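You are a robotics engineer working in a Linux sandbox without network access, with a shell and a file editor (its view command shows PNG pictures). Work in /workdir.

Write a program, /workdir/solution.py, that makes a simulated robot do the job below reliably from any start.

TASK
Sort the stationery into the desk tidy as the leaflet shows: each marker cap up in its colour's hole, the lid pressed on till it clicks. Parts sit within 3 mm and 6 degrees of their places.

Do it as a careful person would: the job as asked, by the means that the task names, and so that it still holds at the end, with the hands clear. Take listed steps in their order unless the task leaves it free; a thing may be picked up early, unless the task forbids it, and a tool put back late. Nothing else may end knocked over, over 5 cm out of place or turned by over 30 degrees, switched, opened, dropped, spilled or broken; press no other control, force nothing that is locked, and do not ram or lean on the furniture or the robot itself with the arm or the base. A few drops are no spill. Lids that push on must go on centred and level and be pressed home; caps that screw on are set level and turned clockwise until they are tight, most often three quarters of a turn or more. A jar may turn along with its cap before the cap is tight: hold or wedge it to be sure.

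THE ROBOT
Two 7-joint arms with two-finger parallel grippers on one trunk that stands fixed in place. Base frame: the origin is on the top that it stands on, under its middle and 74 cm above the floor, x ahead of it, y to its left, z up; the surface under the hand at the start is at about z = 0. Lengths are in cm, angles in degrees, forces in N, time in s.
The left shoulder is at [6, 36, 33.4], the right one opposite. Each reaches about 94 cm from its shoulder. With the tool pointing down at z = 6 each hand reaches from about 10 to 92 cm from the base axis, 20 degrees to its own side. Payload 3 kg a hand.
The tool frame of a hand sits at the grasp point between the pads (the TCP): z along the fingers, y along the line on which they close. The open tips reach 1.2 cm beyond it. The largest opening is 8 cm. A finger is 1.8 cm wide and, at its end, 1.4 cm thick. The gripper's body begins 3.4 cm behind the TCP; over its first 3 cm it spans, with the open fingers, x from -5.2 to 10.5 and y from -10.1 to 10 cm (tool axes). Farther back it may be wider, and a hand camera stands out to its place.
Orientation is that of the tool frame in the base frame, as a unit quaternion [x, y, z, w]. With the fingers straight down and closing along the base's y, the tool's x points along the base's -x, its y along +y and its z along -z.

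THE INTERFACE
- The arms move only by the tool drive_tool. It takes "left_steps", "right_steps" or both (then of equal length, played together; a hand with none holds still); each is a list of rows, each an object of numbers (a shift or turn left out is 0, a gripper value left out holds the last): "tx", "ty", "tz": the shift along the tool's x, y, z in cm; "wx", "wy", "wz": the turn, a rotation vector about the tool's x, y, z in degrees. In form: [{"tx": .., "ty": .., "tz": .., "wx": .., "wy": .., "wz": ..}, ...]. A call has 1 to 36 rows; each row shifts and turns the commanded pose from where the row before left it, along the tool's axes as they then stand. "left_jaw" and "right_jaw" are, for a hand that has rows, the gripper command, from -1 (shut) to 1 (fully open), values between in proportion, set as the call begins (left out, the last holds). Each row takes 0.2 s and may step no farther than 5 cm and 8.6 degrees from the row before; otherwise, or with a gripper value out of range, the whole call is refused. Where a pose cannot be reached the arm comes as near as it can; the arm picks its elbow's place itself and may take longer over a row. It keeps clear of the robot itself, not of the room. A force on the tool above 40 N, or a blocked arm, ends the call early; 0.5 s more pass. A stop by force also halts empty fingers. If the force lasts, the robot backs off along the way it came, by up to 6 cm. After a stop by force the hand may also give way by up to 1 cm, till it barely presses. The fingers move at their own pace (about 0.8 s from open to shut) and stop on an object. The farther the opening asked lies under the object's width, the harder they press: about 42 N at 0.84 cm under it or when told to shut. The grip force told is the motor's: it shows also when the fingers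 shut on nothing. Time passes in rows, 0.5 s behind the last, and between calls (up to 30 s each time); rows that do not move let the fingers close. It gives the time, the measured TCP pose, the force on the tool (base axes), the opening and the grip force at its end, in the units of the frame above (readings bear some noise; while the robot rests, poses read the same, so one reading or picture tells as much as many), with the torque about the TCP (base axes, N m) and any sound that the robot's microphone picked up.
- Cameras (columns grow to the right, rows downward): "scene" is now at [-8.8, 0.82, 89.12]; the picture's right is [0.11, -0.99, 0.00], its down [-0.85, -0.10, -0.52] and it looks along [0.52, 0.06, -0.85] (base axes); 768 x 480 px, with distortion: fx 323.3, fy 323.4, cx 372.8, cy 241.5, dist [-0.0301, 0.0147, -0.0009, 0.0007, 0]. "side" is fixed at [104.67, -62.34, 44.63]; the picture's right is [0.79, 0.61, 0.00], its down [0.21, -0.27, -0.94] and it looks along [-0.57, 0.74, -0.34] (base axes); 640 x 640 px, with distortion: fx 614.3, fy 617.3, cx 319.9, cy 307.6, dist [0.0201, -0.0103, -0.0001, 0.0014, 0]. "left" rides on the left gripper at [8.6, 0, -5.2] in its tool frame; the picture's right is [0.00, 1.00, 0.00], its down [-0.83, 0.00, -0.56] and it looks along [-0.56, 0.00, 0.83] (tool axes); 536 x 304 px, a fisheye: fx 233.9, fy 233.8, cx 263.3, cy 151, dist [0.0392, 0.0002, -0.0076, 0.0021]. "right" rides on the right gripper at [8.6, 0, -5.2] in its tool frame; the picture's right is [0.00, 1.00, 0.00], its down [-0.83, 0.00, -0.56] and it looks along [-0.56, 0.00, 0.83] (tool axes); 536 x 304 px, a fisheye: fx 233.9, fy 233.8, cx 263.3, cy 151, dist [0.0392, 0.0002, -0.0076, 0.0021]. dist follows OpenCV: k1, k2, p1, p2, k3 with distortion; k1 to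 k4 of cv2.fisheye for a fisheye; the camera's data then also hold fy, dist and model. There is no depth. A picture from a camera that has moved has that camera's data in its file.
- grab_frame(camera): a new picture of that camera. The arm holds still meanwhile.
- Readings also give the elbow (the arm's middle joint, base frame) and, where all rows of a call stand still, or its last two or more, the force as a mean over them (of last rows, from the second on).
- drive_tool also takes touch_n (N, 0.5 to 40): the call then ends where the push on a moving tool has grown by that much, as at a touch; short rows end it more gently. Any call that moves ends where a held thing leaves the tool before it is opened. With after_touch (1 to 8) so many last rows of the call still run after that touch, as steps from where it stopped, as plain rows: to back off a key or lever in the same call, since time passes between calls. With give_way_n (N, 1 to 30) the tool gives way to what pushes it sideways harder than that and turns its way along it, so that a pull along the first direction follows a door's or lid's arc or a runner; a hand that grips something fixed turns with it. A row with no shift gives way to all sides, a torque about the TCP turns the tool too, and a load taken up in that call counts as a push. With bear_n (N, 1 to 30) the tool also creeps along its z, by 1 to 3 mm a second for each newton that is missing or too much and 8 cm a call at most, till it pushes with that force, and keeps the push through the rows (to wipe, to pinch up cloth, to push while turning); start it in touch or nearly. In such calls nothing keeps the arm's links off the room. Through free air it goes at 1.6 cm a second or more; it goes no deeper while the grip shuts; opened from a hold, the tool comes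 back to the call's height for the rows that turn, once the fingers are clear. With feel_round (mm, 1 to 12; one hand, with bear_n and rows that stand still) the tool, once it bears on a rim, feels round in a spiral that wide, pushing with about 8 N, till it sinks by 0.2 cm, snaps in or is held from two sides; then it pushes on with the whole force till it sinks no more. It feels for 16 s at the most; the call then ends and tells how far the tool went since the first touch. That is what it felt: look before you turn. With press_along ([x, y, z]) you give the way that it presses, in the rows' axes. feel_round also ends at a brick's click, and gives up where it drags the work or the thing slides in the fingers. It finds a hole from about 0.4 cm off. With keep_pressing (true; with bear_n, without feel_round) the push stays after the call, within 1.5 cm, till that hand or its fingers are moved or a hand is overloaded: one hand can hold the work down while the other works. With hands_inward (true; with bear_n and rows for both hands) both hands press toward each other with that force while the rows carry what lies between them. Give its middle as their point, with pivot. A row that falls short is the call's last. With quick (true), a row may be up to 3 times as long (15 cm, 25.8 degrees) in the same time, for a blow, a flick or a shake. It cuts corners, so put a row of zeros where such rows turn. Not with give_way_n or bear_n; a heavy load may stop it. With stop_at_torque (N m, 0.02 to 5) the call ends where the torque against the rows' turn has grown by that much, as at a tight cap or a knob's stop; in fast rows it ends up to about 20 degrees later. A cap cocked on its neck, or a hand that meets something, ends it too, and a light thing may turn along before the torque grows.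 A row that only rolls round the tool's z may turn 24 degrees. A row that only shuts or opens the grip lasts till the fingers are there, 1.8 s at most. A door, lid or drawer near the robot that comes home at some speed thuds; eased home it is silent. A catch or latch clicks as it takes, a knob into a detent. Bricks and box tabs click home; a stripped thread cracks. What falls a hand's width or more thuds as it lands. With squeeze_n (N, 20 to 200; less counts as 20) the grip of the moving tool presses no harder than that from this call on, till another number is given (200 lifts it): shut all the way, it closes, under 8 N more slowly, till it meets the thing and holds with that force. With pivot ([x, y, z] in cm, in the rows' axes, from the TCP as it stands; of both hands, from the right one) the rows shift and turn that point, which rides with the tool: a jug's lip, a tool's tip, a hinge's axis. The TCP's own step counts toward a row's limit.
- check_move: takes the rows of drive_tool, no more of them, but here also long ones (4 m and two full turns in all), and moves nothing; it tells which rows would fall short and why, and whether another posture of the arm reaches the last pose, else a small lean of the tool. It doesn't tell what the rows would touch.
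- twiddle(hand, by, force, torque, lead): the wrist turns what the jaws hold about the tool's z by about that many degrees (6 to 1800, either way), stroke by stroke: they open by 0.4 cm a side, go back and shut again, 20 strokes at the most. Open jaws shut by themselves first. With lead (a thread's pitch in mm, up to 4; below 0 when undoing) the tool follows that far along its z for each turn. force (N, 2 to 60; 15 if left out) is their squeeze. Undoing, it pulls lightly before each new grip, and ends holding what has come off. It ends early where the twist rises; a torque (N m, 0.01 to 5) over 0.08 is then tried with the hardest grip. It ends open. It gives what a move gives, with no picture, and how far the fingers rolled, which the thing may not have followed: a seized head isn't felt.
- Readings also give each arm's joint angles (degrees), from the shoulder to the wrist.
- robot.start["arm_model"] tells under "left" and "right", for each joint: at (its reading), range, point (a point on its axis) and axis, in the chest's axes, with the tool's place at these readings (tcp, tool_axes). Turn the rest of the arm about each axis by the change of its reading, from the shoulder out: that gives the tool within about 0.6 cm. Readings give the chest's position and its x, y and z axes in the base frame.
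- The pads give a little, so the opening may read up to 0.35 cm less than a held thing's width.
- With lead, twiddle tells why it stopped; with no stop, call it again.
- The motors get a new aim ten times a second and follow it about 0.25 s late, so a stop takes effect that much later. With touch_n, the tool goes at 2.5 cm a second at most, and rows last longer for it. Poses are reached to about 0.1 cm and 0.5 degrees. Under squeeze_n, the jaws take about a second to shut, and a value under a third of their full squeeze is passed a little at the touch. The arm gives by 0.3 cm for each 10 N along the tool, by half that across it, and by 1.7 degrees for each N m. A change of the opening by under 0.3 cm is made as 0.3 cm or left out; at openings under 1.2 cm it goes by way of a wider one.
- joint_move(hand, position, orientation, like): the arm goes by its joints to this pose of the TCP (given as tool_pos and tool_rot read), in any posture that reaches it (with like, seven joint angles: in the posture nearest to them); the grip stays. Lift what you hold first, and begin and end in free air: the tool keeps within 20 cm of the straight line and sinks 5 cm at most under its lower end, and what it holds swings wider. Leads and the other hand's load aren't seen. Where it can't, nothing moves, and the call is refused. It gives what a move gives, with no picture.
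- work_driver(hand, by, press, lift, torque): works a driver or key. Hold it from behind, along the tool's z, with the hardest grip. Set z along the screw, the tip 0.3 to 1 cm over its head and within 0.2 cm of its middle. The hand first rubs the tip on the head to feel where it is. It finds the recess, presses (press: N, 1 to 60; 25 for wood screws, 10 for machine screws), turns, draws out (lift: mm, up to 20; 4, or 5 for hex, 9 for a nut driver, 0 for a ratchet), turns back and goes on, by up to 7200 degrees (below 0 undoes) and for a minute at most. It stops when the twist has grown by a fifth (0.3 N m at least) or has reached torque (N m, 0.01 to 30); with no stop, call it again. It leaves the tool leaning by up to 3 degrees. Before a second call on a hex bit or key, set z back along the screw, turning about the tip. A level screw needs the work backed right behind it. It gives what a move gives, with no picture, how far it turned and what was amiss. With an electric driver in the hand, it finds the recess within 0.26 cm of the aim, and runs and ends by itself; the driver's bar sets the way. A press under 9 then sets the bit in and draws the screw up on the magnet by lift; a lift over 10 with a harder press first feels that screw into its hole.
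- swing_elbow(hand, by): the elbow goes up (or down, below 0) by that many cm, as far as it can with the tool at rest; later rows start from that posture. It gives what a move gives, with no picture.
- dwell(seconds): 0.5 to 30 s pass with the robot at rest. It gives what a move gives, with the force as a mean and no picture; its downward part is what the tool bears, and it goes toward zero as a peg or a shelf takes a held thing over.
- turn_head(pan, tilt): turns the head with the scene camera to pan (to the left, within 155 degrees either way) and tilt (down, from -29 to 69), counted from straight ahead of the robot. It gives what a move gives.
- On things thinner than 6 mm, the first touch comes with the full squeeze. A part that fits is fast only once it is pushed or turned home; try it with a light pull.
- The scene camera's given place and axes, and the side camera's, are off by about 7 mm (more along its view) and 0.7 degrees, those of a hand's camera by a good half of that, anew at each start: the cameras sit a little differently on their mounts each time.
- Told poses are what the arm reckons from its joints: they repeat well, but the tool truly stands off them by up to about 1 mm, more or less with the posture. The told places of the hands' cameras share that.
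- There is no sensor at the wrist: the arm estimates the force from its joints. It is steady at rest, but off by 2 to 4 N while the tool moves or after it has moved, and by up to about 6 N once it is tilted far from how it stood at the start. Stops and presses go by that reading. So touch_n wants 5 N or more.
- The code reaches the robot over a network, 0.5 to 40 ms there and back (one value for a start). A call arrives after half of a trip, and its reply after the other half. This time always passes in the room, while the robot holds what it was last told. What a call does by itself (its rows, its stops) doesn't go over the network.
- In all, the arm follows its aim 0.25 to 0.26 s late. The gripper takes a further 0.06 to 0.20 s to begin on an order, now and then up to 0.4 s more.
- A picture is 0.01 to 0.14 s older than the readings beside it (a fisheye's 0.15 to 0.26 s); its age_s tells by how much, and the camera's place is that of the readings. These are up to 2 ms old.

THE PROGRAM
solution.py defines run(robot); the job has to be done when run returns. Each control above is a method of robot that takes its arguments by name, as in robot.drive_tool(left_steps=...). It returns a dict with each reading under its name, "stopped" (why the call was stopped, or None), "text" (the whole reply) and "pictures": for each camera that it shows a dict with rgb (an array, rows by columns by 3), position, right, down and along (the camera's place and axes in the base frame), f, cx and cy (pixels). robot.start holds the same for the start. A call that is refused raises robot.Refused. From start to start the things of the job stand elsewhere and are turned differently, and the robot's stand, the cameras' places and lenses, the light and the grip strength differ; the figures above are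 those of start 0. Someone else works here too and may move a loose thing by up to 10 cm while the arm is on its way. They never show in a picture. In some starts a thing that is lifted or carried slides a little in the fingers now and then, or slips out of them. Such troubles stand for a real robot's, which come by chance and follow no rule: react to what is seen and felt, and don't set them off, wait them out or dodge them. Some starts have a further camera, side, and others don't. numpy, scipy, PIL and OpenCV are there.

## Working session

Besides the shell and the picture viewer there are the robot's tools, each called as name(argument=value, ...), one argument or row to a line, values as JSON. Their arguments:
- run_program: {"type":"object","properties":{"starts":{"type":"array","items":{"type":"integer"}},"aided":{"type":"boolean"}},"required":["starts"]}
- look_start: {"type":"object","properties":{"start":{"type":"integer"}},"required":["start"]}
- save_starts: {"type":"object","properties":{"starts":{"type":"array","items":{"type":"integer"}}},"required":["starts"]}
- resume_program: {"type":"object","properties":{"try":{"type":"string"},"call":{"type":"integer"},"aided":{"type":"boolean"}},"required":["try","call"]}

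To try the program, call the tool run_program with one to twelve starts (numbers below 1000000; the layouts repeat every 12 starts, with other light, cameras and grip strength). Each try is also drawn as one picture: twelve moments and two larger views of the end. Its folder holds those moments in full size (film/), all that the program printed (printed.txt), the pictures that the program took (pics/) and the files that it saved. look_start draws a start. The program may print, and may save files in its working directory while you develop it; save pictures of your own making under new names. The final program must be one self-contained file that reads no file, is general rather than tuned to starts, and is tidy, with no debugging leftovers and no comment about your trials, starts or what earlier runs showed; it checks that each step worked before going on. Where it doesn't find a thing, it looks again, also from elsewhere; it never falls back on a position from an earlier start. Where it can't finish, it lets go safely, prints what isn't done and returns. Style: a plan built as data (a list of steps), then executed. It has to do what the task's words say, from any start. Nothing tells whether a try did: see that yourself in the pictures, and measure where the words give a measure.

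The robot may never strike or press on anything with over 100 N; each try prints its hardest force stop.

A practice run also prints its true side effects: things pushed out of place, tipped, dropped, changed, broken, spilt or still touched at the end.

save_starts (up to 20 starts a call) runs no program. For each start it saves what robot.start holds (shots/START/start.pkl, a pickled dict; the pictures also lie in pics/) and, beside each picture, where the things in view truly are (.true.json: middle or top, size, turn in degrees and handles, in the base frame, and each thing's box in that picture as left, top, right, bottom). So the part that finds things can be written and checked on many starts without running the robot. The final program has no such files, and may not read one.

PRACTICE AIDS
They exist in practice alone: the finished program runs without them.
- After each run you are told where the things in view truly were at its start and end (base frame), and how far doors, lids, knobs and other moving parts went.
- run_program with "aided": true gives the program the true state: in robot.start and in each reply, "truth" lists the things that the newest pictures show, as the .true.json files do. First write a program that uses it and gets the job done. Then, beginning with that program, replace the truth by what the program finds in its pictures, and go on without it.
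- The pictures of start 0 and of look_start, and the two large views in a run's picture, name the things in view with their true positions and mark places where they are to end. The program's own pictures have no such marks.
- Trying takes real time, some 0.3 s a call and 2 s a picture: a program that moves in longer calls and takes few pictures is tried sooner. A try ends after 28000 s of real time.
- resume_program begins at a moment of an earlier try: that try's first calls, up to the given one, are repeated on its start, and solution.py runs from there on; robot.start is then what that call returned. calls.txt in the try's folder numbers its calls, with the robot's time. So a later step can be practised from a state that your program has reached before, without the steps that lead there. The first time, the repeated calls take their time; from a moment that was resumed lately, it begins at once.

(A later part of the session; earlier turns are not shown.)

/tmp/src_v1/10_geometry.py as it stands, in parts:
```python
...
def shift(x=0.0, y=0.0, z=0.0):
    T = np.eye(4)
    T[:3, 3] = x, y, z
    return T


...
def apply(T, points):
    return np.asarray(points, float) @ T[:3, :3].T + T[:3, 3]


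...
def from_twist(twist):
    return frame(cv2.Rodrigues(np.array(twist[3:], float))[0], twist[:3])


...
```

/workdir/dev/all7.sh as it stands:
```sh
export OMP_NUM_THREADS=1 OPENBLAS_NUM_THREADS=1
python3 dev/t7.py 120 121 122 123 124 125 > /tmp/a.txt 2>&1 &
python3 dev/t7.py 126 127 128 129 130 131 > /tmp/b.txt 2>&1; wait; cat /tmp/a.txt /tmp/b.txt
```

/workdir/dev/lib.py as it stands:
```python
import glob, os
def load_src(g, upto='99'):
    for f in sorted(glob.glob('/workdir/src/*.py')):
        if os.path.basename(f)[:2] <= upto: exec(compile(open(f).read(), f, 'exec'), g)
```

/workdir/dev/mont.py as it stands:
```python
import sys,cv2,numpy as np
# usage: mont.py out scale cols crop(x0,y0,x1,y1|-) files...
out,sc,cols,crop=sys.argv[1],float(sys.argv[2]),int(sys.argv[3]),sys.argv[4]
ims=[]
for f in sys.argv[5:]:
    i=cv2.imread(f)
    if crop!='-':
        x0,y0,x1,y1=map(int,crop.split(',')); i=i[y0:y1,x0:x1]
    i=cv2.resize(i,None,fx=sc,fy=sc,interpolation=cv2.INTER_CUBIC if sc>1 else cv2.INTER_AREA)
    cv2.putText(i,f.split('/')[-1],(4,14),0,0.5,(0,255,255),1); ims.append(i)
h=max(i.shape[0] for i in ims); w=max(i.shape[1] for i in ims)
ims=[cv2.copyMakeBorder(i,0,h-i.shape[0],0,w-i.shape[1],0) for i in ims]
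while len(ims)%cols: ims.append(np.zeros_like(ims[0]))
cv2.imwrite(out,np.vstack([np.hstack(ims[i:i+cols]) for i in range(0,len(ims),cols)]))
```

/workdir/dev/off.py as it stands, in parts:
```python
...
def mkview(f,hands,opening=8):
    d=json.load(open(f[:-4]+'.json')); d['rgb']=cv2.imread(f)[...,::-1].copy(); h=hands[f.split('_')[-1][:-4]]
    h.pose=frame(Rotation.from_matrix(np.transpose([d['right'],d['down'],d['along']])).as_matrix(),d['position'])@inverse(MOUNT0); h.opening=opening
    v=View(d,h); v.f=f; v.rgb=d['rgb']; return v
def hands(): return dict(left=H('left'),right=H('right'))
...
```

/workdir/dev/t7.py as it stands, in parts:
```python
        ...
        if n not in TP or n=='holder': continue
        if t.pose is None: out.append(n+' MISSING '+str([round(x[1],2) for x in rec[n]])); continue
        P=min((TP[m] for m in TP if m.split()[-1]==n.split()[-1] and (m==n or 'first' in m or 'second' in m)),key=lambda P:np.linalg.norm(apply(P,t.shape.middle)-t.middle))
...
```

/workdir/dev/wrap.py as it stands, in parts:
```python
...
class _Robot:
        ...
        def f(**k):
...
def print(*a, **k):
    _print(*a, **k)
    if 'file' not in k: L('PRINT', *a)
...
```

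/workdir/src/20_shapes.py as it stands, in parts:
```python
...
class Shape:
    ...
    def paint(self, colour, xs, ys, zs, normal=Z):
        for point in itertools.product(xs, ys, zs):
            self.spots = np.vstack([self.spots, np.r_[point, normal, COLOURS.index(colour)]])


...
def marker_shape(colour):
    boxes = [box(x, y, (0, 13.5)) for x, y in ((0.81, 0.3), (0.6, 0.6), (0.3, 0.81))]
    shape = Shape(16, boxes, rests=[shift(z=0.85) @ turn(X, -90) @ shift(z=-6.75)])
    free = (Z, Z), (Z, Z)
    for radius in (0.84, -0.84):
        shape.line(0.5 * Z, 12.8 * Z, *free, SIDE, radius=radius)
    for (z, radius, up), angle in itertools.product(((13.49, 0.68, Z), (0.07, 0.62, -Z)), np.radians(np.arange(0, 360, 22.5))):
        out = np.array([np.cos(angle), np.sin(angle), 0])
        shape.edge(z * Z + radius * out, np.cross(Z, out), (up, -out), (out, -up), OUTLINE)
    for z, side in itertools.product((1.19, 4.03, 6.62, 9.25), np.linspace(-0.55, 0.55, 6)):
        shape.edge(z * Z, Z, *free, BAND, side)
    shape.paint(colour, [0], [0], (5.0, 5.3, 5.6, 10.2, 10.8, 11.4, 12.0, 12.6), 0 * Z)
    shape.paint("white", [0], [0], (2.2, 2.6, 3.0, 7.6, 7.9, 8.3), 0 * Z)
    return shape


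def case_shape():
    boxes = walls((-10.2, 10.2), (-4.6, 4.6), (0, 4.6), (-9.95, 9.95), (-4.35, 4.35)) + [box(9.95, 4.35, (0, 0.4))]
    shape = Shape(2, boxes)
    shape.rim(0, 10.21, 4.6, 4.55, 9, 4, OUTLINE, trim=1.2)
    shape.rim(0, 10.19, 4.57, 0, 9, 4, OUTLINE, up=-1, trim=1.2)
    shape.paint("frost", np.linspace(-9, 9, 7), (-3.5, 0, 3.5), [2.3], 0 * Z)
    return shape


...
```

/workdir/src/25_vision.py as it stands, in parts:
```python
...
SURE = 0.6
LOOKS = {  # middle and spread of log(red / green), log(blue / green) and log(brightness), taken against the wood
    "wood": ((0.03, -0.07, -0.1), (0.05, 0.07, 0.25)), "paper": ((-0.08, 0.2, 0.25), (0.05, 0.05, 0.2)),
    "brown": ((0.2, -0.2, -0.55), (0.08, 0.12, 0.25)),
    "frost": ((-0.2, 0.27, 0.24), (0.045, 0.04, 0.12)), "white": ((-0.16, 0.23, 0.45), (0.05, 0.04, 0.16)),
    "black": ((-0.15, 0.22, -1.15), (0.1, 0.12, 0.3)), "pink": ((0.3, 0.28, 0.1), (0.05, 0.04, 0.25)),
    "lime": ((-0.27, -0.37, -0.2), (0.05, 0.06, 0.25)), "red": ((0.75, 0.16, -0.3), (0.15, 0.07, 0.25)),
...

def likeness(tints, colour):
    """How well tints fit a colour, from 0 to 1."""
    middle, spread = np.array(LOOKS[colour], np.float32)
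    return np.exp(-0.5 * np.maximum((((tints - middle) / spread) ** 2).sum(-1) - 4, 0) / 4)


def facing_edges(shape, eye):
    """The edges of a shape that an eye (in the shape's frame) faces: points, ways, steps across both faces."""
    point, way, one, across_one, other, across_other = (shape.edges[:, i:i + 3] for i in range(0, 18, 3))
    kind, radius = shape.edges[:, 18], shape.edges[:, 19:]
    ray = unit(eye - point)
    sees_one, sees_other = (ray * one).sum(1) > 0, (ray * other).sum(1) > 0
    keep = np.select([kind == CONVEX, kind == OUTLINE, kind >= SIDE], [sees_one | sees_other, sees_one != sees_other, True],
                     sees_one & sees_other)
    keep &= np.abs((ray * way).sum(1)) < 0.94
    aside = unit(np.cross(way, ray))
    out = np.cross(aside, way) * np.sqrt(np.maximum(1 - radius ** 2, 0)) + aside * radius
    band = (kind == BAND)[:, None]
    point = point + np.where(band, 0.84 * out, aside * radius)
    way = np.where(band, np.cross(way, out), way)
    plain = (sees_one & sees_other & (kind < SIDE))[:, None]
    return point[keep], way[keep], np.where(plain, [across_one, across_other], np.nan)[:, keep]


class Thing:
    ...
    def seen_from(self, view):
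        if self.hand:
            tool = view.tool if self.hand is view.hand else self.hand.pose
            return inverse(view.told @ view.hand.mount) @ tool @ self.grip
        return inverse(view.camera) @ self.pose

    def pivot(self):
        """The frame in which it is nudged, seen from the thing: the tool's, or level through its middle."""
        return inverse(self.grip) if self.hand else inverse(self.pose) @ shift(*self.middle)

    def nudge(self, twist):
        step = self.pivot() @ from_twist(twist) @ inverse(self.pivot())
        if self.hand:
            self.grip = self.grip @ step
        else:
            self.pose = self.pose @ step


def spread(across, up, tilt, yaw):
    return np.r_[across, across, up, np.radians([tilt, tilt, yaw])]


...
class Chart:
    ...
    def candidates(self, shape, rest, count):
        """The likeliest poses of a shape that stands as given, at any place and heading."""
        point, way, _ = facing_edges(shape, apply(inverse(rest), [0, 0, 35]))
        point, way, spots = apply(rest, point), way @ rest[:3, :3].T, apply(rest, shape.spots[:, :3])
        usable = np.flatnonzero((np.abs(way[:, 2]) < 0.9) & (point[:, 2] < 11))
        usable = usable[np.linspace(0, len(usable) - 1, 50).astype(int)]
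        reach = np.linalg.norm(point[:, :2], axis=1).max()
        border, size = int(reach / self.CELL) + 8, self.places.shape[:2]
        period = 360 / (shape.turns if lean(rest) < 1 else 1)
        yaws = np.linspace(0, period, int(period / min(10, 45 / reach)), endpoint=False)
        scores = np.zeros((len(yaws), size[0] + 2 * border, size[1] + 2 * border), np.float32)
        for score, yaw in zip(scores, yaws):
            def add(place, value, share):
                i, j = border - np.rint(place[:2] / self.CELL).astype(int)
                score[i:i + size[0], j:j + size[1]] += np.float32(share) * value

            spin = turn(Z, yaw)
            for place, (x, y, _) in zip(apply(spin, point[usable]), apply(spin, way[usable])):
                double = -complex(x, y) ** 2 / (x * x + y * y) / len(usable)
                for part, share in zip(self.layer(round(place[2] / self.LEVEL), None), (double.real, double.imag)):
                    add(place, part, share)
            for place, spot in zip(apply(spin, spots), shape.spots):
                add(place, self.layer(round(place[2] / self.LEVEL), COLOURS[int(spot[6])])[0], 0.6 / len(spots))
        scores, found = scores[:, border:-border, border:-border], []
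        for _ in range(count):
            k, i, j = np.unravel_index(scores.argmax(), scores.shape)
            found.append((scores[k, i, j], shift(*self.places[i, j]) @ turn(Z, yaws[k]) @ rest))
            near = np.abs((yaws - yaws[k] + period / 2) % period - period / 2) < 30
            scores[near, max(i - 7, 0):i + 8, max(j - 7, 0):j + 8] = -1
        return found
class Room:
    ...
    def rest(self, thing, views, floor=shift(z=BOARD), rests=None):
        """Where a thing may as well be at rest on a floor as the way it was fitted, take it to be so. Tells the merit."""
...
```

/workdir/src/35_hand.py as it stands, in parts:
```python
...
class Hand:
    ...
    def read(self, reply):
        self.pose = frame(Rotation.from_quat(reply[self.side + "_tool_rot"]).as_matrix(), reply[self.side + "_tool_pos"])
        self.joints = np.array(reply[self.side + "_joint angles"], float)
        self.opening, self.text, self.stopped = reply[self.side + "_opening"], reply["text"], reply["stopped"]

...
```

run_program(
  starts=[133,134],
  aided=true,
)

```text
start 133: the program ran to its end; ended at 927 s after 577 calls; force stops 0; side effects: none; picture: runs/012_start133/film.png
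truly, at the start (base frame, cm): bamboo base middle [46.5, 11.8, 1.8], turned 90.0 degrees; mesh pot middle [41.5, -11.7, 5.4], turned 86.0 degrees; marker grid middle [54.5, -13.7, 3.1], turned 170.0 degrees; red flipchart marker middle [62.8, -6.9, 1.7], turned 96.0 degrees; black flipchart marker middle [62.7, -0.6, 1.7], turned -94.0 degrees; green flipchart marker middle [62.6, 5.1, 1.7], turned 83.0 degrees; blue flipchart marker middle [62.6, 10.9, 1.7], turned 94.0 degrees; frosted case middle [46.0, 36.8, 3.2], turned -178.0 degrees; divider middle [48.0, -26.7, 3.4], turned 90.0 degrees; memo block middle [63.5, 18.8, 1.8], turned 81.0 degrees; divider middle [48.0, -22.7, 3.4], turned 90.0 degrees; memo block middle [63.6, 29.3, 1.8], turned 145.0 degrees; big pink clip middle [65.0, -16.2, 1.4], turned 160.0 degrees; big green clip middle [64.5, 39.9, 1.4], turned 25.0 degrees; frosted lid middle [46.0, 50.0, 2.3], turned -180.0 degrees; slotted block middle [48.0, -24.7, 1.7], turned 90.0 degrees
truly, at the end (base frame, cm): bamboo base middle [46.5, 11.8, 1.8], turned 90.0 degrees; mesh pot middle [46.5, 0.0, 6.4], turned 90.0 degrees; marker grid middle [54.5, -13.7, 3.1], turned 170.0 degrees; red flipchart marker middle [62.8, -6.9, 1.7], turned 96.0 degrees; black flipchart marker middle [62.7, -0.6, 1.7], turned -94.0 degrees; green flipchart marker middle [62.6, 5.1, 1.7], turned 83.0 degrees; blue flipchart marker middle [62.6, 10.9, 1.7], turned 94.0 degrees; frosted case middle [46.0, 36.8, 3.2], turned -178.0 degrees; divider middle [48.0, -26.7, 3.4], turned 90.0 degrees; memo block middle [63.5, 18.8, 1.8], turned 81.0 degrees; divider middle [48.0, -22.7, 3.4], turned 90.0 degrees; memo block middle [63.6, 29.3, 1.8], turned 145.0 degrees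; big pink clip middle [65.0, -16.2, 1.4], turned 160.0 degrees; big green clip middle [64.5, 39.9, 1.4], turned 25.0 degrees; frosted lid middle [46.0, 50.0, 2.3], turned -180.0 degrees; slotted block middle [48.0, -24.7, 1.7], turned 90.0 degrees
grid: the grid isn't where it was seen
grid: the grid isn't where it was seen
grid: the grid isn't where it was seen
grid: the grid isn't where it was seen
grid: the grid isn't where it was seen
grid: the grid isn't where it was seen
Not done: grid, green marker, blue marker, red marker, black marker, case, first divider, second divider, first memo block, second memo block, pink clip, green clip, lid

start 134: the program ran to its end; ended at 1079 s after 650 calls; force stops 0; side effects: none; picture: runs/012_start134/film.png
truly, at the start (base frame, cm): bamboo base middle [46.5, 16.8, 1.8], turned 90.0 degrees; mesh pot middle [42.5, -8.2, 5.4], turned 98.0 degrees; marker grid middle [54.5, -8.7, 3.1], turned 170.0 degrees; red flipchart marker middle [62.8, -1.9, 1.7], turned 96.0 degrees; black flipchart marker middle [62.7, 4.3, 1.7], turned -94.0 degrees; green flipchart marker middle [62.6, 10.1, 1.7], turned 83.0 degrees; blue flipchart marker middle [62.6, 15.8, 1.7], turned 94.0 degrees; frosted case middle [46.0, 41.8, 3.2], turned -178.0 degrees; divider middle [48.0, -21.7, 3.4], turned 90.0 degrees; memo block middle [60.8, 21.7, 1.8], turned 96.0 degrees; divider middle [48.0, -17.7, 3.4], turned 90.0 degrees; memo block middle [67.3, 34.1, 1.8], turned -134.0 degrees; big pink clip middle [65.0, -11.2, 1.4], turned 160.0 degrees; big green clip middle [64.5, 44.8, 1.4], turned 25.0 degrees; frosted lid middle [46.0, 55.0, 2.3], turned 180.0 degrees; stationery board middle [52.5, 17.8,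 0.5], turned 90.0 degrees
truly, at the end (base frame, cm): bamboo base middle [46.5, 16.8, 1.8], turned 90.0 degrees; mesh pot middle [46.4, 5.0, 6.4], turned 90.0 degrees; marker grid middle [46.4, 5.0, 10.9], turned 90.0 degrees; red flipchart marker middle [62.8, -1.9, 1.7], turned 96.0 degrees; black flipchart marker middle [62.7, 4.3, 1.7], turned -94.0 degrees; green flipchart marker middle [48.1, 6.9, 9.1], turned 113.0 degrees; blue flipchart marker middle [62.6, 15.8, 1.7], turned 94.0 degrees; frosted case middle [46.0, 41.8, 3.2], turned -178.0 degrees; divider middle [48.0, -21.7, 3.4], turned 90.0 degrees; memo block middle [60.8, 21.7, 1.8], turned 96.0 degrees; divider middle [48.0, -17.7, 3.4], turned 90.0 degrees; memo block middle [67.3, 34.1, 1.8], turned -134.0 degrees; big pink clip middle [65.0, -11.2, 1.4], turned 160.0 degrees; big green clip middle [64.5, 44.8, 1.4], turned 25.0 degrees; frosted lid middle [46.0, 55.0, 2.3], turned -180.0 degrees; slotted block middle [48.0, -19.7, 1.7], turned 90.0 degrees
green marker: the green marker isn't to be seen
green marker: the green marker isn't to be seen
green marker: the green marker isn't to be seen
green marker: the green marker isn't to be seen
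green marker: the green marker isn't to be seen
green marker: the green marker isn't to be seen
Not done: green marker, blue marker, red marker, black marker, case, first divider, second divider, first memo block, second memo block, pink clip, green clip, lid
```

```bash
cd /workdir && grep -v travel runs/012_start133/log.txt | sed -n '21,48p' | cut -c1-260; echo; grep -v "travel" runs/012_start134/log.txt | sed -n '/== green marker/,$p' | head -22 | cut -c1-260
```

```text
  63   90.5  choose pot right 1 [ 23.  10.  10. 151.  -5.  19. -48.]
  68  126.5   search pot True [ 41.45 -11.74   0.9 ] y-4.1 l0.1 [(1.37, 0.77), (1.32, 0.78), (0.93, 0.49), (0.75, 0.36)] TRUE d[-0.04 -0.04  0.  ] dy-0.1 tilt0
  68  126.5  approach [ 41.45 -11.74   0.9 ] y-4.1 l0.1 [-0.   -0.07 -0.07  0.03  0.03 -0.13] TRUE d[-0.04 -0.04  0.  ] dy-0.1 tilt0
  76  138.9    jaws 0 7.6 [ 41.51 -11.65   8.93]
  82  145.4   line_up grip [ 0.02  0.05 -0.1   0.02 -0.2  -0.  ] [ 0.92  0.71 88.  ] TRUE d[-0.04 -0.02  0.1 ] dy-0.7 tilt0 | parent [ 0.79  0.87 89.  ] TRUE d[-0.06 -0.05 -0.04] dy0.0 tilt0 off [-0.02 -0.01 -0.06  0.04 -0.02 -0.01]
  88  151.7   line_up grip [-0.01  0.06 -0.08  0.03  0.19 -0.08] [ 0.87  0.63 89.  ] TRUE d[-0.09 -0.05  0.1 ] dy-0.1 tilt0 | parent [ 0.68  0.85 97.  ] TRUE d[-0.03 -0.04 -0.04] dy-0.1 tilt0 off [-0.03 -0.05 -0.01  0.04  0.   -0.07]
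  90  155.9    stop touch [] [46.46, -0.0, 9.96] [0.3, -0.5, 0.9] 7.6 
  90  155.9   lower True height 0.00 [-0.03 -0.01  0.15]
  91  157.7    jaws 8 8.0 [46.46 -0.    9.95]
  94  160.6  seated pot True [0.04 0.1 ] [-0.02  0.04  0.    0.01 -0.   -0.1 ] [  0.77   0.53 158.  ] TRUE d[-0.07  0.   -0.04] dy-0.2 tilt0
  94  160.6 ===== grid
  94  160.6  choose grid right 3 [ 18.  28.   6. 130.  -7.  23. -51.]
  99  167.1   search grid False None [(0.98, 0.41), (0.93, 0.41), (0.49, 0.1), (0.48, 0.1)] 
 111  185.8   search grid True [ 54.43 -13.72   0.95] y170.0 l0.2 [(1.47, 0.95), (1.45, 0.95), (1.39, 0.95), (0.47, 0.04), (0.45, 0.04), (0.45, 0.04)] TRUE d[-0.07 -0.01  0.02] dy0.0 tilt0
 111  185.8  choose grid right 3 [ 18.  28.   6. 129.  -7.  23. -51.]
 116  194.0   search grid False None [(0.98, 0.41), (0.93, 0.41), (0.49, 0.1), (0.47, 0.1)] 
 128  212.7   search grid True [ 54.42 -13.71   0.96] y170.0 l0.4 [(1.46, 0.95), (1.44, 0.95), (1.38, 0.95), (0.46, 0.04), (0.46, 0.04), (0.45, 0.04)] TRUE d[-0.07 -0.    0.04] dy0.0 tilt0
 128  212.7  choose grid right 3 [ 18.  28.   6. 129.  -7.  23. -51.]
 133  220.5   search grid False None [(0.98, 0.4), (0.93, 0.41), (0.49, 0.1), (0.48, 0.1)] 
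 145  239.0   search grid True [ 54.41 -13.71   0.93] y170.0 l0.4 [(1.45, 0.94), (1.44, 0.94), (0.46, 0.04), (0.46, 0.04), (1.36, 0.94), (0.45, 0.04)] TRUE d[-0.08  0.    0.  ] dy0.0 tilt0
 145  239.0  choose grid right 3 [ 18.  28.   6. 129.  -7.  23. -51.]
 150  246.4   search grid False None [(1.02, 0.45), (0.97, 0.45), (0.49, 0.1), (0.47, 0.1)] 
 162  265.1   search grid True [ 54.44 -13.71   0.95] y170.0 l0.3 [(1.47, 0.95), (1.45, 0.95), (1.38, 0.95), (0.46, 0.04), (0.46, 0.04), (0.45, 0.04)] TRUE d[-0.06 -0.01  0.02] dy-0.0 tilt0
 162  265.1 PRINT grid: the grid isn't where it was seen
 176  289.9   search first divider True [ 47.98 -26.73   1.29] y91.0 l2.4 [(1.68, 0.94), (1.62, 0.94), (1.61, 0.94), (1.45, 0.82), (1.08, 0.54), (1.04, 0.51), (1.14, 0.61), (1.06, 0.54), (1.13, 0.61)] TRUE d[-0.05  0.04 -0.16] dy1.0 tilt0
 176  289.9   search second divider True [ 48.1  -22.73   1.39] y90.4 l3.8 [(1.66, 0.93), (1.55, 0.93), (1.54, 0.93), (1.46, 0.89), (1.06, 0.53), (0.79, 0.29), (1.28, 0.79), (1.0, 0.53), (0.97, 0.5)] TRUE d[ 0.07  0.09 -0.06] dy0.4 tilt0
 176  289.9  choose grid right 3 [ 18.  28.   6. 129.  -7.  23. -50.]
 181  299.3   search grid False None [(1.05, 0.48), (1.0, 0.48), (0.49, 0.1), (0.48, 0.1)] 

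 143  244.9 ===== green marker
 143  244.9  choose green marker left 0 [ 22.  36.   3. 119.  -4.  25.  22.]
 151  263.3   search green marker True [69.34  9.27  1.75] y82.7 l90.0 [(1.47, 0.92), (1.42, 0.92), (0.94, 0.53), (0.95, 0.58)] TRUE d[0.05 0.03 0.05] dy-0.3 tilt90
 151  263.3  approach [69.34  9.27  1.75] y82.7 l90.0 [-0.03 -0.05  0.08 -0.12 -0.17 -0.1 ] TRUE d[0.05 0.03 0.05] dy-0.3 tilt90
 157  272.4    stop touch [] [58.09, 10.74, 2.21] [-1.0, -0.2, 2.3] 3.22 
 159  276.0    jaws 0 1.62 [58.1  10.75  2.3 ]
 165  286.3   line_up grip [ 0.22  0.06 -0.17 -0.14 -0.59  0.02] [ 0.89  0.15 24.  ] TRUE d[0.14 0.09 0.4 ] dy-0.0 tilt30 | parent [  0.93   0.92 205.  ] TRUE d[ 0.    0.02 -0.08] dy0.7 tilt0 off [ 0.05  0.09  0.04  0.08 -0.1  -0.19]
 171  293.4   line_up grip [ 0.32  0.05 -0.23  0.11 -0.05  0.09] [ 0.9   0.15 25.  ] TRUE d[0.32 0.17 0.38] dy-0.6 tilt0 | parent [0. 0. 0.] TRUE d[ 0.    0.02 -0.08] dy0.7 tilt0 off [0. 0. 0. 0. 0. 0.]
 174  302.0    stop touch [] [48.54, 6.94, 13.64] [1.1, -1.4, 3.1] 1.62 
 174  302.0   lower True height 0.00 [ 0.   -0.01  0.3 ]
 175  303.9    jaws 2.2 2.21 [48.55  6.94 13.64]
 178  306.8  seated green marker False [0.05 0.  ] [ 0.06  0.05 -0.09  0.    0.    1.51] [ 0.37  0.45 32.  ] TRUE d[ 0.27  0.1  -0.1 ] dy5.3 tilt0
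 193  333.6  seated green marker False [0.11 0.  ] [ 0.11  0.09 -0.09 -0.   -0.02  3.88] [ 0.31  0.86 30.  ] TRUE d[ 0.22  0.13 -0.1 ] dy7.8 tilt0
 193  333.6   search green marker False None [] 
 252  426.6    joint_move right [  32.66   11.15   13.47  126.45   -3.82   42.77 -121.31]
 258  432.1   search green marker False None [(0.3, 0.02), (0.29, 0.01), (0.29, 0.02), (0.29, 0.04), (0.27, 0.03), (0.27, 0.03)] 
 258  432.1 PRINT green marker: the green marker isn't to be seen
 335  558.0   search green marker False None [(0.3, 0.02), (0.3, 0.02), (0.29, 0.02), (0.28, 0.04), (0.27, 0.03), (0.27, 0.04)] 
 335  558.0 PRINT green marker: the green marker isn't to be seen
 408  680.6    joint_move right [  32.66   11.15   13.47  126.45   -3.82   42.77 -121.31]
 414  686.1   search green marker False None [(0.3, 0.02), (0.29, 0.02), (0.3, 0.02), (0.29, 0.03), (0.29, 0.04), (0.28, 0.03)] 
 414  686.1 PRINT green marker: the green marker isn't to be seen
```

```bash
cd /workdir && ls runs/012_start133/pics/*.png | sed -n '19,26p'; ls runs/012_start134/*.jpg | tr '\n' ' '; python3 dev/mont.py /tmp/m.png 0.85 2 - runs/012_start134/o165_hovergreenmarker.jpg runs/012_start134/o178_donegreenmarker.jpg runs/012_start134/o193_donegreenmarker.jpg runs/012_start133/o094_donepot.jpg;  python3 dev/mont.py /tmp/m2.png 1.3 2 - $(ls runs/012_start133/pics/*.png | sed -n '23,24p')
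```

```text
runs/012_start133/pics/083_right.png
runs/012_start133/pics/100_right.png
runs/012_start133/pics/106_right.png
runs/012_start133/pics/113_right.png
runs/012_start133/pics/119_right.png
runs/012_start133/pics/124_right.png
runs/012_start133/pics/128_right.png
runs/012_start133/pics/133_right.png
runs/012_start134/o071_prepot.jpg runs/012_start134/o083_hoverpot.jpg runs/012_start134/o086_hoverpot.jpg runs/012_start134/o094_hoverpot.jpg runs/012_start134/o104_donepot.jpg runs/012_start134/o112_pregrid.jpg runs/012_start134/o126_hovergrid.jpg runs/012_start134/o132_hovergrid.jpg runs/012_start134/o143_donegrid.jpg runs/012_start134/o151_pregreenmarker.jpg runs/012_start134/o165_hovergreenmarker.jpg runs/012_start134/o171_hovergreenmarker.jpg runs/012_start134/o178_donegreenmarker.jpg runs/012_start134/o193_donegreenmarker.jpg 
```

View /tmp/m.png

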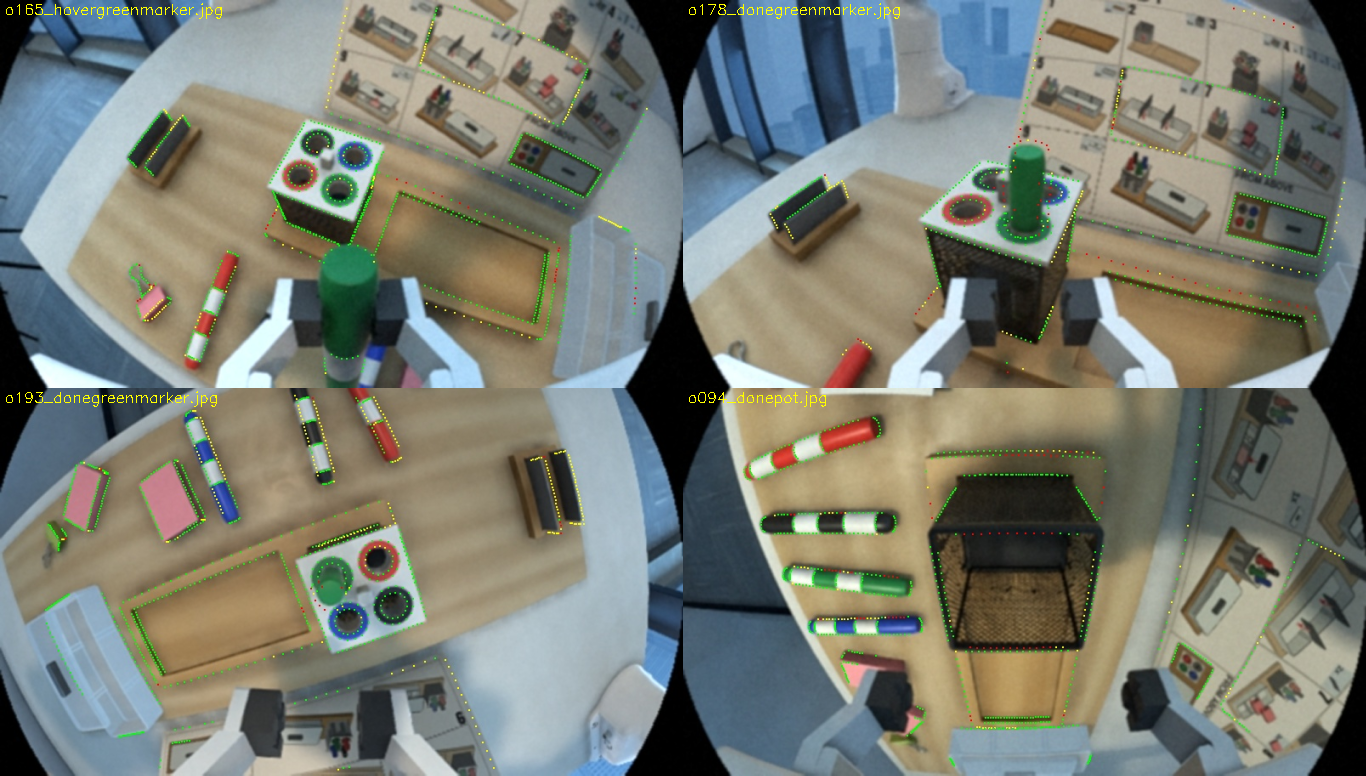

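View /tmp/m2.png

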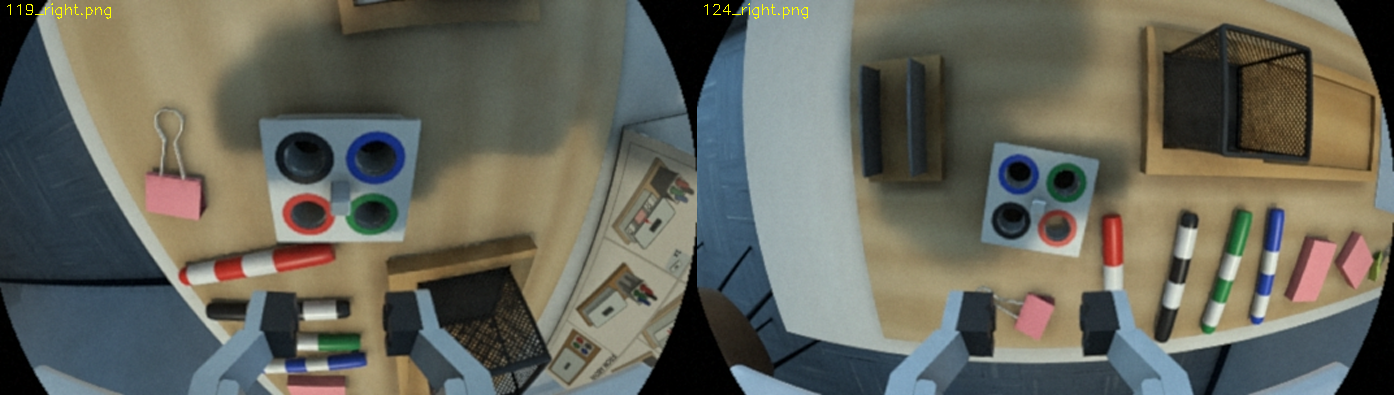

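```bash
cd /workdir && python3 dev/mont.py /tmp/m.png 4 2 330,130,480,310 runs/012_start134/o178_donegreenmarker.jpg runs/012_start134/o165_hovergreenmarker.jpg; sed -n '/== green marker/,$p' runs/012_start134/log.txt | head -12 | cut -c1-200; head -4 runs/012_start134/log.txt | cut -c1-150; grep mount runs/012_start134/log.txt;  grep -A3 "flipchart" runs/012_start134/printed.txt | head
```

```text
 143  244.9 ===== green marker
 143  244.9  choose green marker left 0 [ 22.  36.   3. 119.  -4.  25.  22.]
 146  253.8    travel right [ 57. -45.  32.] via 32 [-12  -4   2 125   0  59 -10] dev 4 elbow 34.6
 150  263.3    travel left [58.11 10.66  9.16] via 32 [ 12  28  14 121 -11  32  26] dev 9 elbow 4.6
 151  263.3   search green marker True [69.34  9.27  1.75] y82.7 l90.0 [(1.47, 0.92), (1.42, 0.92), (0.94, 0.53), (0.95, 0.58)] TRUE d[0.05 0.03 0.05] dy-0.3 tilt90
 151  263.3  approach [69.34  9.27  1.75] y82.7 l90.0 [-0.03 -0.05  0.08 -0.12 -0.17 -0.1 ] TRUE d[0.05 0.03 0.05] dy-0.3 tilt90
 157  272.4    stop touch [] [58.09, 10.74, 2.21] [-1.0, -0.2, 2.3] 3.22 
 159  276.0    jaws 0 1.62 [58.1  10.75  2.3 ]
 164  286.3    travel left [58.03 11.02 23.62] via 24 [  1  43  17  78  26 108  39] dev 7 elbow 17.4
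 165  286.3   line_up grip [ 0.22  0.06 -0.17 -0.14 -0.59  0.02] [ 0.89  0.15 24.  ] TRUE d[0.14 0.09 0.4 ] dy-0.0 tilt30 | parent [  0.93   0.92 205.  ] TRUE d[ 0.    0.02 -0.08] dy0.7 tilt0 off [ 0.
 171  293.4   line_up grip [ 0.32  0.05 -0.23  0.11 -0.05  0.09] [ 0.9   0.15 25.  ] TRUE d[0.32 0.17 0.38] dy-0.6 tilt0 | parent [0. 0. 0.] TRUE d[ 0.    0.02 -0.08] dy0.7 tilt0 off [0. 0. 0. 0. 0. 0
 174  302.0    stop touch [] [48.54, 6.94, 13.64] [1.1, -1.4, 3.1] 1.62 
   3    4.8    travel right [ 57. -45.  32.] via 32 [ -7  -4  -3 126   0  59 -10] dev 0 elbow 34.5
   6    9.3    travel left [59.3  47.95 25.12] via 30 [ -7  23  -4  98  -4  89 -10] dev 0 elbow 15.6
  10   12.8    travel left [59.3  32.95 25.12] via 25 [  2  21   1 100   1  89   3] dev 1 elbow 26.4
  14   16.4    travel left [56.66 19.95 25.23] via 25 [  9  16   7 108   5  80  14] dev 2 elbow 27.0
  63   90.2 mount left [-0.33  0.15  0.2  -0.38  0.08 -0.07]
  63   90.2 mount right [ 0.54 -0.29  0.66  0.41  0.03 -0.14]
```

View /tmp/m.png

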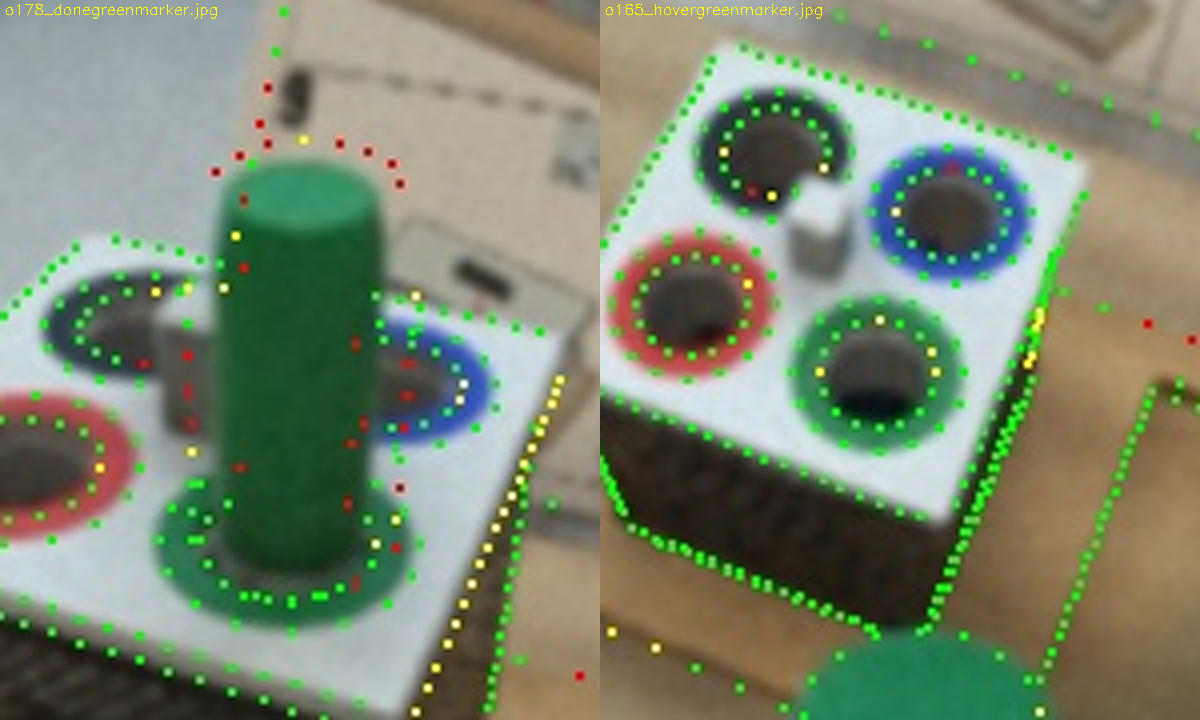

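```bash
cd /workdir && python3 - <<'EOF'
p='src/25_vision.py'; s=open(p).read()
old=s[s.index("        step = self.pivot() @ from_twist"):s.index("def spread(")]
new='''        if self.hand:
            self.grip = from_twist(twist) @ self.grip
        else:
            self.pose = shift(*self.middle) @ from_twist(twist) @ shift(*-self.middle) @ self.pose


'''
s=s.replace(old,new)
open(p,'w').write(s)
EOF
cat > dev/t10.py <<'EOF'
exec(open('/workdir/dev/off.py').read())
hs=hands()
def show(f,pts):
    v=mkview(f,hs); print(f[-30:])
    for n,(x,y) in pts.items(): print('  ',n,v.tints[y-2:y+3,x-2:x+3].mean((0,1)))
s=1.3
show('/workdir/runs/012_start133/pics/119_right.png',{k:(int(x/s),int(y/s)) for k,(x,y) in dict(sun=(500,200),sun2=(150,80),shade=(480,100),shade2=(300,80),white=(340,140),white2=(275,200),white3=(410,228),blue=(377,135),green=(392,222),red=(288,215),black=(300,138)).items()})
show('/workdir/runs/012_start133/pics/124_right.png',{k:(int((x-697)/s),int(y/s)) for k,(x,y) in dict(sun=(1120,80),shade=(1000,70),white=(1040,165),white2=(990,232)).items()})
EOF
python3 dev/t10.py; python3 dev/mont.py /tmp/m.png 0.42 6 - $(for a in 120 121 122 123 124 125 126 127 128 129 130 131; do ls runs/009_start$a/pics/*right.png | sed -n 3p;  ls runs/009_start$a/pics/*right.png | sed -n 6p; done)
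```

```text
12_start133/pics/119_right.png
   sun [ 0.04 -0.07  0.09]
   sun2 [ 0.01 -0.03  0.21]
   shade [-0.11  0.1  -0.27]
   shade2 [-0.07  0.04 -0.47]
   white [-0.26  0.3   0.05]
   white2 [-0.11  0.17  0.49]
   white3 [ 0.02 -0.04  0.1 ]
   blue [-0.6   0.97 -0.61]
   green [-0.92 -0.1  -0.7 ]
   red [ 0.78  0.11 -0.22]
   black [-0.25  0.36 -1.46]
12_start133/pics/124_right.png
   sun [-0.01 -0.    0.16]
   shade [-0.12  0.12 -0.19]
   white [-0.27  0.36  0.14]
   white2 [-0.28  0.33  0.15]
```

View /tmp/m.png

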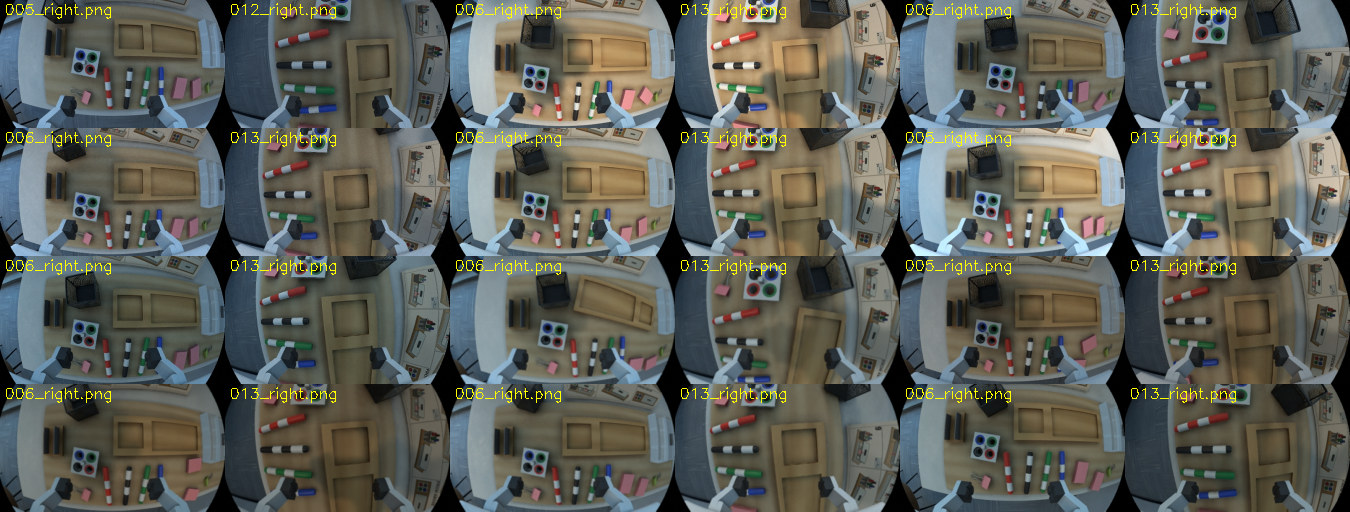

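```bash
cd /workdir && python3 - <<'EOF'
p='src/25_vision.py'; s=open(p).read()
old=s[s.index("def likeness("):s.index("def facing_edges")]
new='''def likeness(tints, colour):
    """How well tints fit a colour, in the light or in shade, from 0 to 1."""
    middle, scatter = np.array(LOOKS[colour], np.float32)
    off, shade = (tints - middle) / scatter, np.float32(SHADE) / scatter
    return np.exp(-np.maximum((off ** 2).sum(-1) - (off @ shade) ** 2 / (1 + shade @ shade) - 4, 0) / 8)


'''
s=s.replace(old,new)
s=s.replace("LOOKS = {","SHADE = (-0.07, 0.08, -0.24)\nLOOKS = {")
s=s.replace('''        point, way, spots = apply(rest, point), way @ rest[:3, :3].T, apply(rest, shape.spots[:, :3])
''','''        point, way, normals = apply(rest, point), way @ rest[:3, :3].T, shape.spots[:, 3:6]
        spots = shape.spots[normals @ rest[2, :3] >= 0.45 * np.linalg.norm(normals, axis=1)]
''')
s=s.replace("for place, spot in zip(apply(spin, spots), shape.spots):","for place, spot in zip(apply(spin @ rest, spots[:, :3]), spots):")
open(p,'w').write(s)
p='src/20_shapes.py'; s=open(p).read()
old=s[s.index("    shape.paint(colour, [0], [0], (5.0"):s.index("def case_shape")]
new='''    for out in (X, Y, -X, -Y):
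        shape.paint(colour, [0.7 * out[0]], [0.7 * out[1]], (5.0, 5.3, 5.6, 10.2, 10.8, 11.4, 12.0, 12.6), out)
        shape.paint("white", [0.7 * out[0]], [0.7 * out[1]], (2.2, 2.6, 3.0, 7.6, 7.9, 8.3), out)
    shape.paint(colour, (-0.2, 0.2), (-0.2, 0.2), [13.5])
    return shape


'''
s=s.replace(old,new)
open(p,'w').write(s)
EOF
python3 dev/build.py dev; sed -i 's/rec\[n\]\]))/rec[n]]))/' dev/t7.py; bash dev/all7.sh | sed 's/ c[0-9][0-9]*//g'
```

```text
1471 lines
120 48s basb 94/63 | casc 93/63 | lidl 98/60 | potp 96/47 | grig 87/0 | firb 93/60 | secb 93/60 | blam 93/67 | blum 95/72 | redm 90/6 | grem 94/5 | pinc 88/38 !d[-0.18 -0.09 -0.01] a0.9 | grec 87/58 | fird 94/67 | secd 92/67
121 54s basb 93/60 | casc 81/56 | lidl 96/48 | potp 92/51 | grig 85/0 | firb 93/58 | secb 93/58 | blam 87/63 !d[-0.08 -0.17 -0.  ] a0.0 | blum 89/40 | redm 84/7 | grem 87/4 | pinc 88/38 !d[-0.21 -0.12 -0.01] a0.7 | grec 83/49 | fird 96/66 | secd 94/66
122 57s basb 94/59 | casc 86/56 | lidl 98/57 | potp 89/47 | grig 86/0 | firb 94/62 | secb 92/62 | blam 90/64 | blum 94/47 | redm 85/6 | grem 92/5 | pinc 86/44 !d[-0.17 -0.07 -0.01] a1.2 | grec 83/47 | fird 96/70 | secd 89/70 !d[-0.08 -0.22  0.  ] a0.7
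123 53s basb 95/60 | casc 90/59 | lidl 98/68 | potp 97/50 | grig 85/0 | firb 90/58 | secb 93/58 | blam 90/67 | blum 94/50 | redm 88/6 | grem 93/5 | pinc 87/46 | grec 87/53 | fird 94/63 | secd 91/63
124 56s basb 94/62 | casc 85/53 | lidl 97/50 | potp 95/47 | grig 84/0 | firb 92/57 | secb 94/57 | blam 90/66 | blum 93/45 | redm 86/6 | grem 91/5 | pinc 85/42 | grec 85/46 | fird 96/55 | secd 88/55 !d[-0.01 -0.17  0.01] a0.3
125 51s basb 93/61 | casc 84/55 | lidl 95/49 !d[0.08 0.18 0.01] a0.2 | potp 90/46 | grig 85/0 | firb 93/57 | secb 90/57 | blam 88/63 | blum 92/4 | redm 84/6 | grem 89/5 | pinc 84/42 | grec 80/52 !d[ 0.34  0.2  -0.21] a8.0 | fird 95/57 | secd 90/57 !d[-0.01 -0.18  0.02] a0.1
126 50s basb 96/57 | casc 92/63 | lidl 97/47 | potp 93/46 | grig 84/0 | firb 93/54 | secb 89/54 | blam 90/66 | blum 95/4 | redm 88/6 | grem 92/5 | pinc 86/42 | grec 86/50 | fird 96/68 | secd 92/68
127 50s basb 92/55 | casc 83/58 | lidl 98/46 | potp 85/41 | grig 80/0 | firb 95/53 | secb 88/53 | blam 88/59 | blum 93/4 | redm 83/6 | grem 90/5 | pinc 81/40 | grec 80/39 | fird 96/63 | secd 93/63 !d[-0.02 -0.2  -0.21] a5.5
128 53s basb 96/56 | casc 88/66 | lidl 98/60 !d[-0.26  0.14  0.01] a0.1 | potp 91/45 | grig 83/0 | firb 95/50 | secb 91/50 | blam 89/64 | blum 92/4 | redm 86/6 | grem 90/5 | pinc 84/40 | grec 84/44 !d[-0.26  0.01 -0.  ] a1.0 | fird 87/62 !d[ 0.06 -0.21  0.01] a0.0 | secd 96/62
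129 55s basb 93/61 | casc 84/57 | lidl 97/52 | potp 93/38 | grig 80/0 | firb 98/49 | secb 86/49 | blam 88/62 | blum 92/45 | redm 83/7 | grem 90/4 | pinc 82/45 | grec 85/47 | fird 85/56 !d[ 0.   -0.24  0.23] a2.3 | secd 94/56 !d[ 0.02 -0.24  0.15] a9.8
130 55s basb 95/56 | casc 91/59 !d[-0.17  0.12  0.02] a0.2 | lidl 97/40 !d[-0.19  0.15 -0.01] a0.1 | potp 93/49 !d[ 0.03 -0.07 -0.11] a10.2 | grig 80/0 | firb 90/57 | secb 90/57 | blam 89/63 | blum 94/46 | redm 86/6 | grem 92/5 | pinc 76/44 | grec 83/51 | fird 94/65 | secd 91/65
131 46s basb 94/62 | casc 92/65 | lidl 98/58 | potp 94/42 | grig 84/0 | firb 94/66 | secb 92/66 | blam 92/67 | blum 94/4 | redm 90/6 | grem 94/5 | pinc 85/46 | grec 88/58 | fird 94/62 | secd 88/62
```

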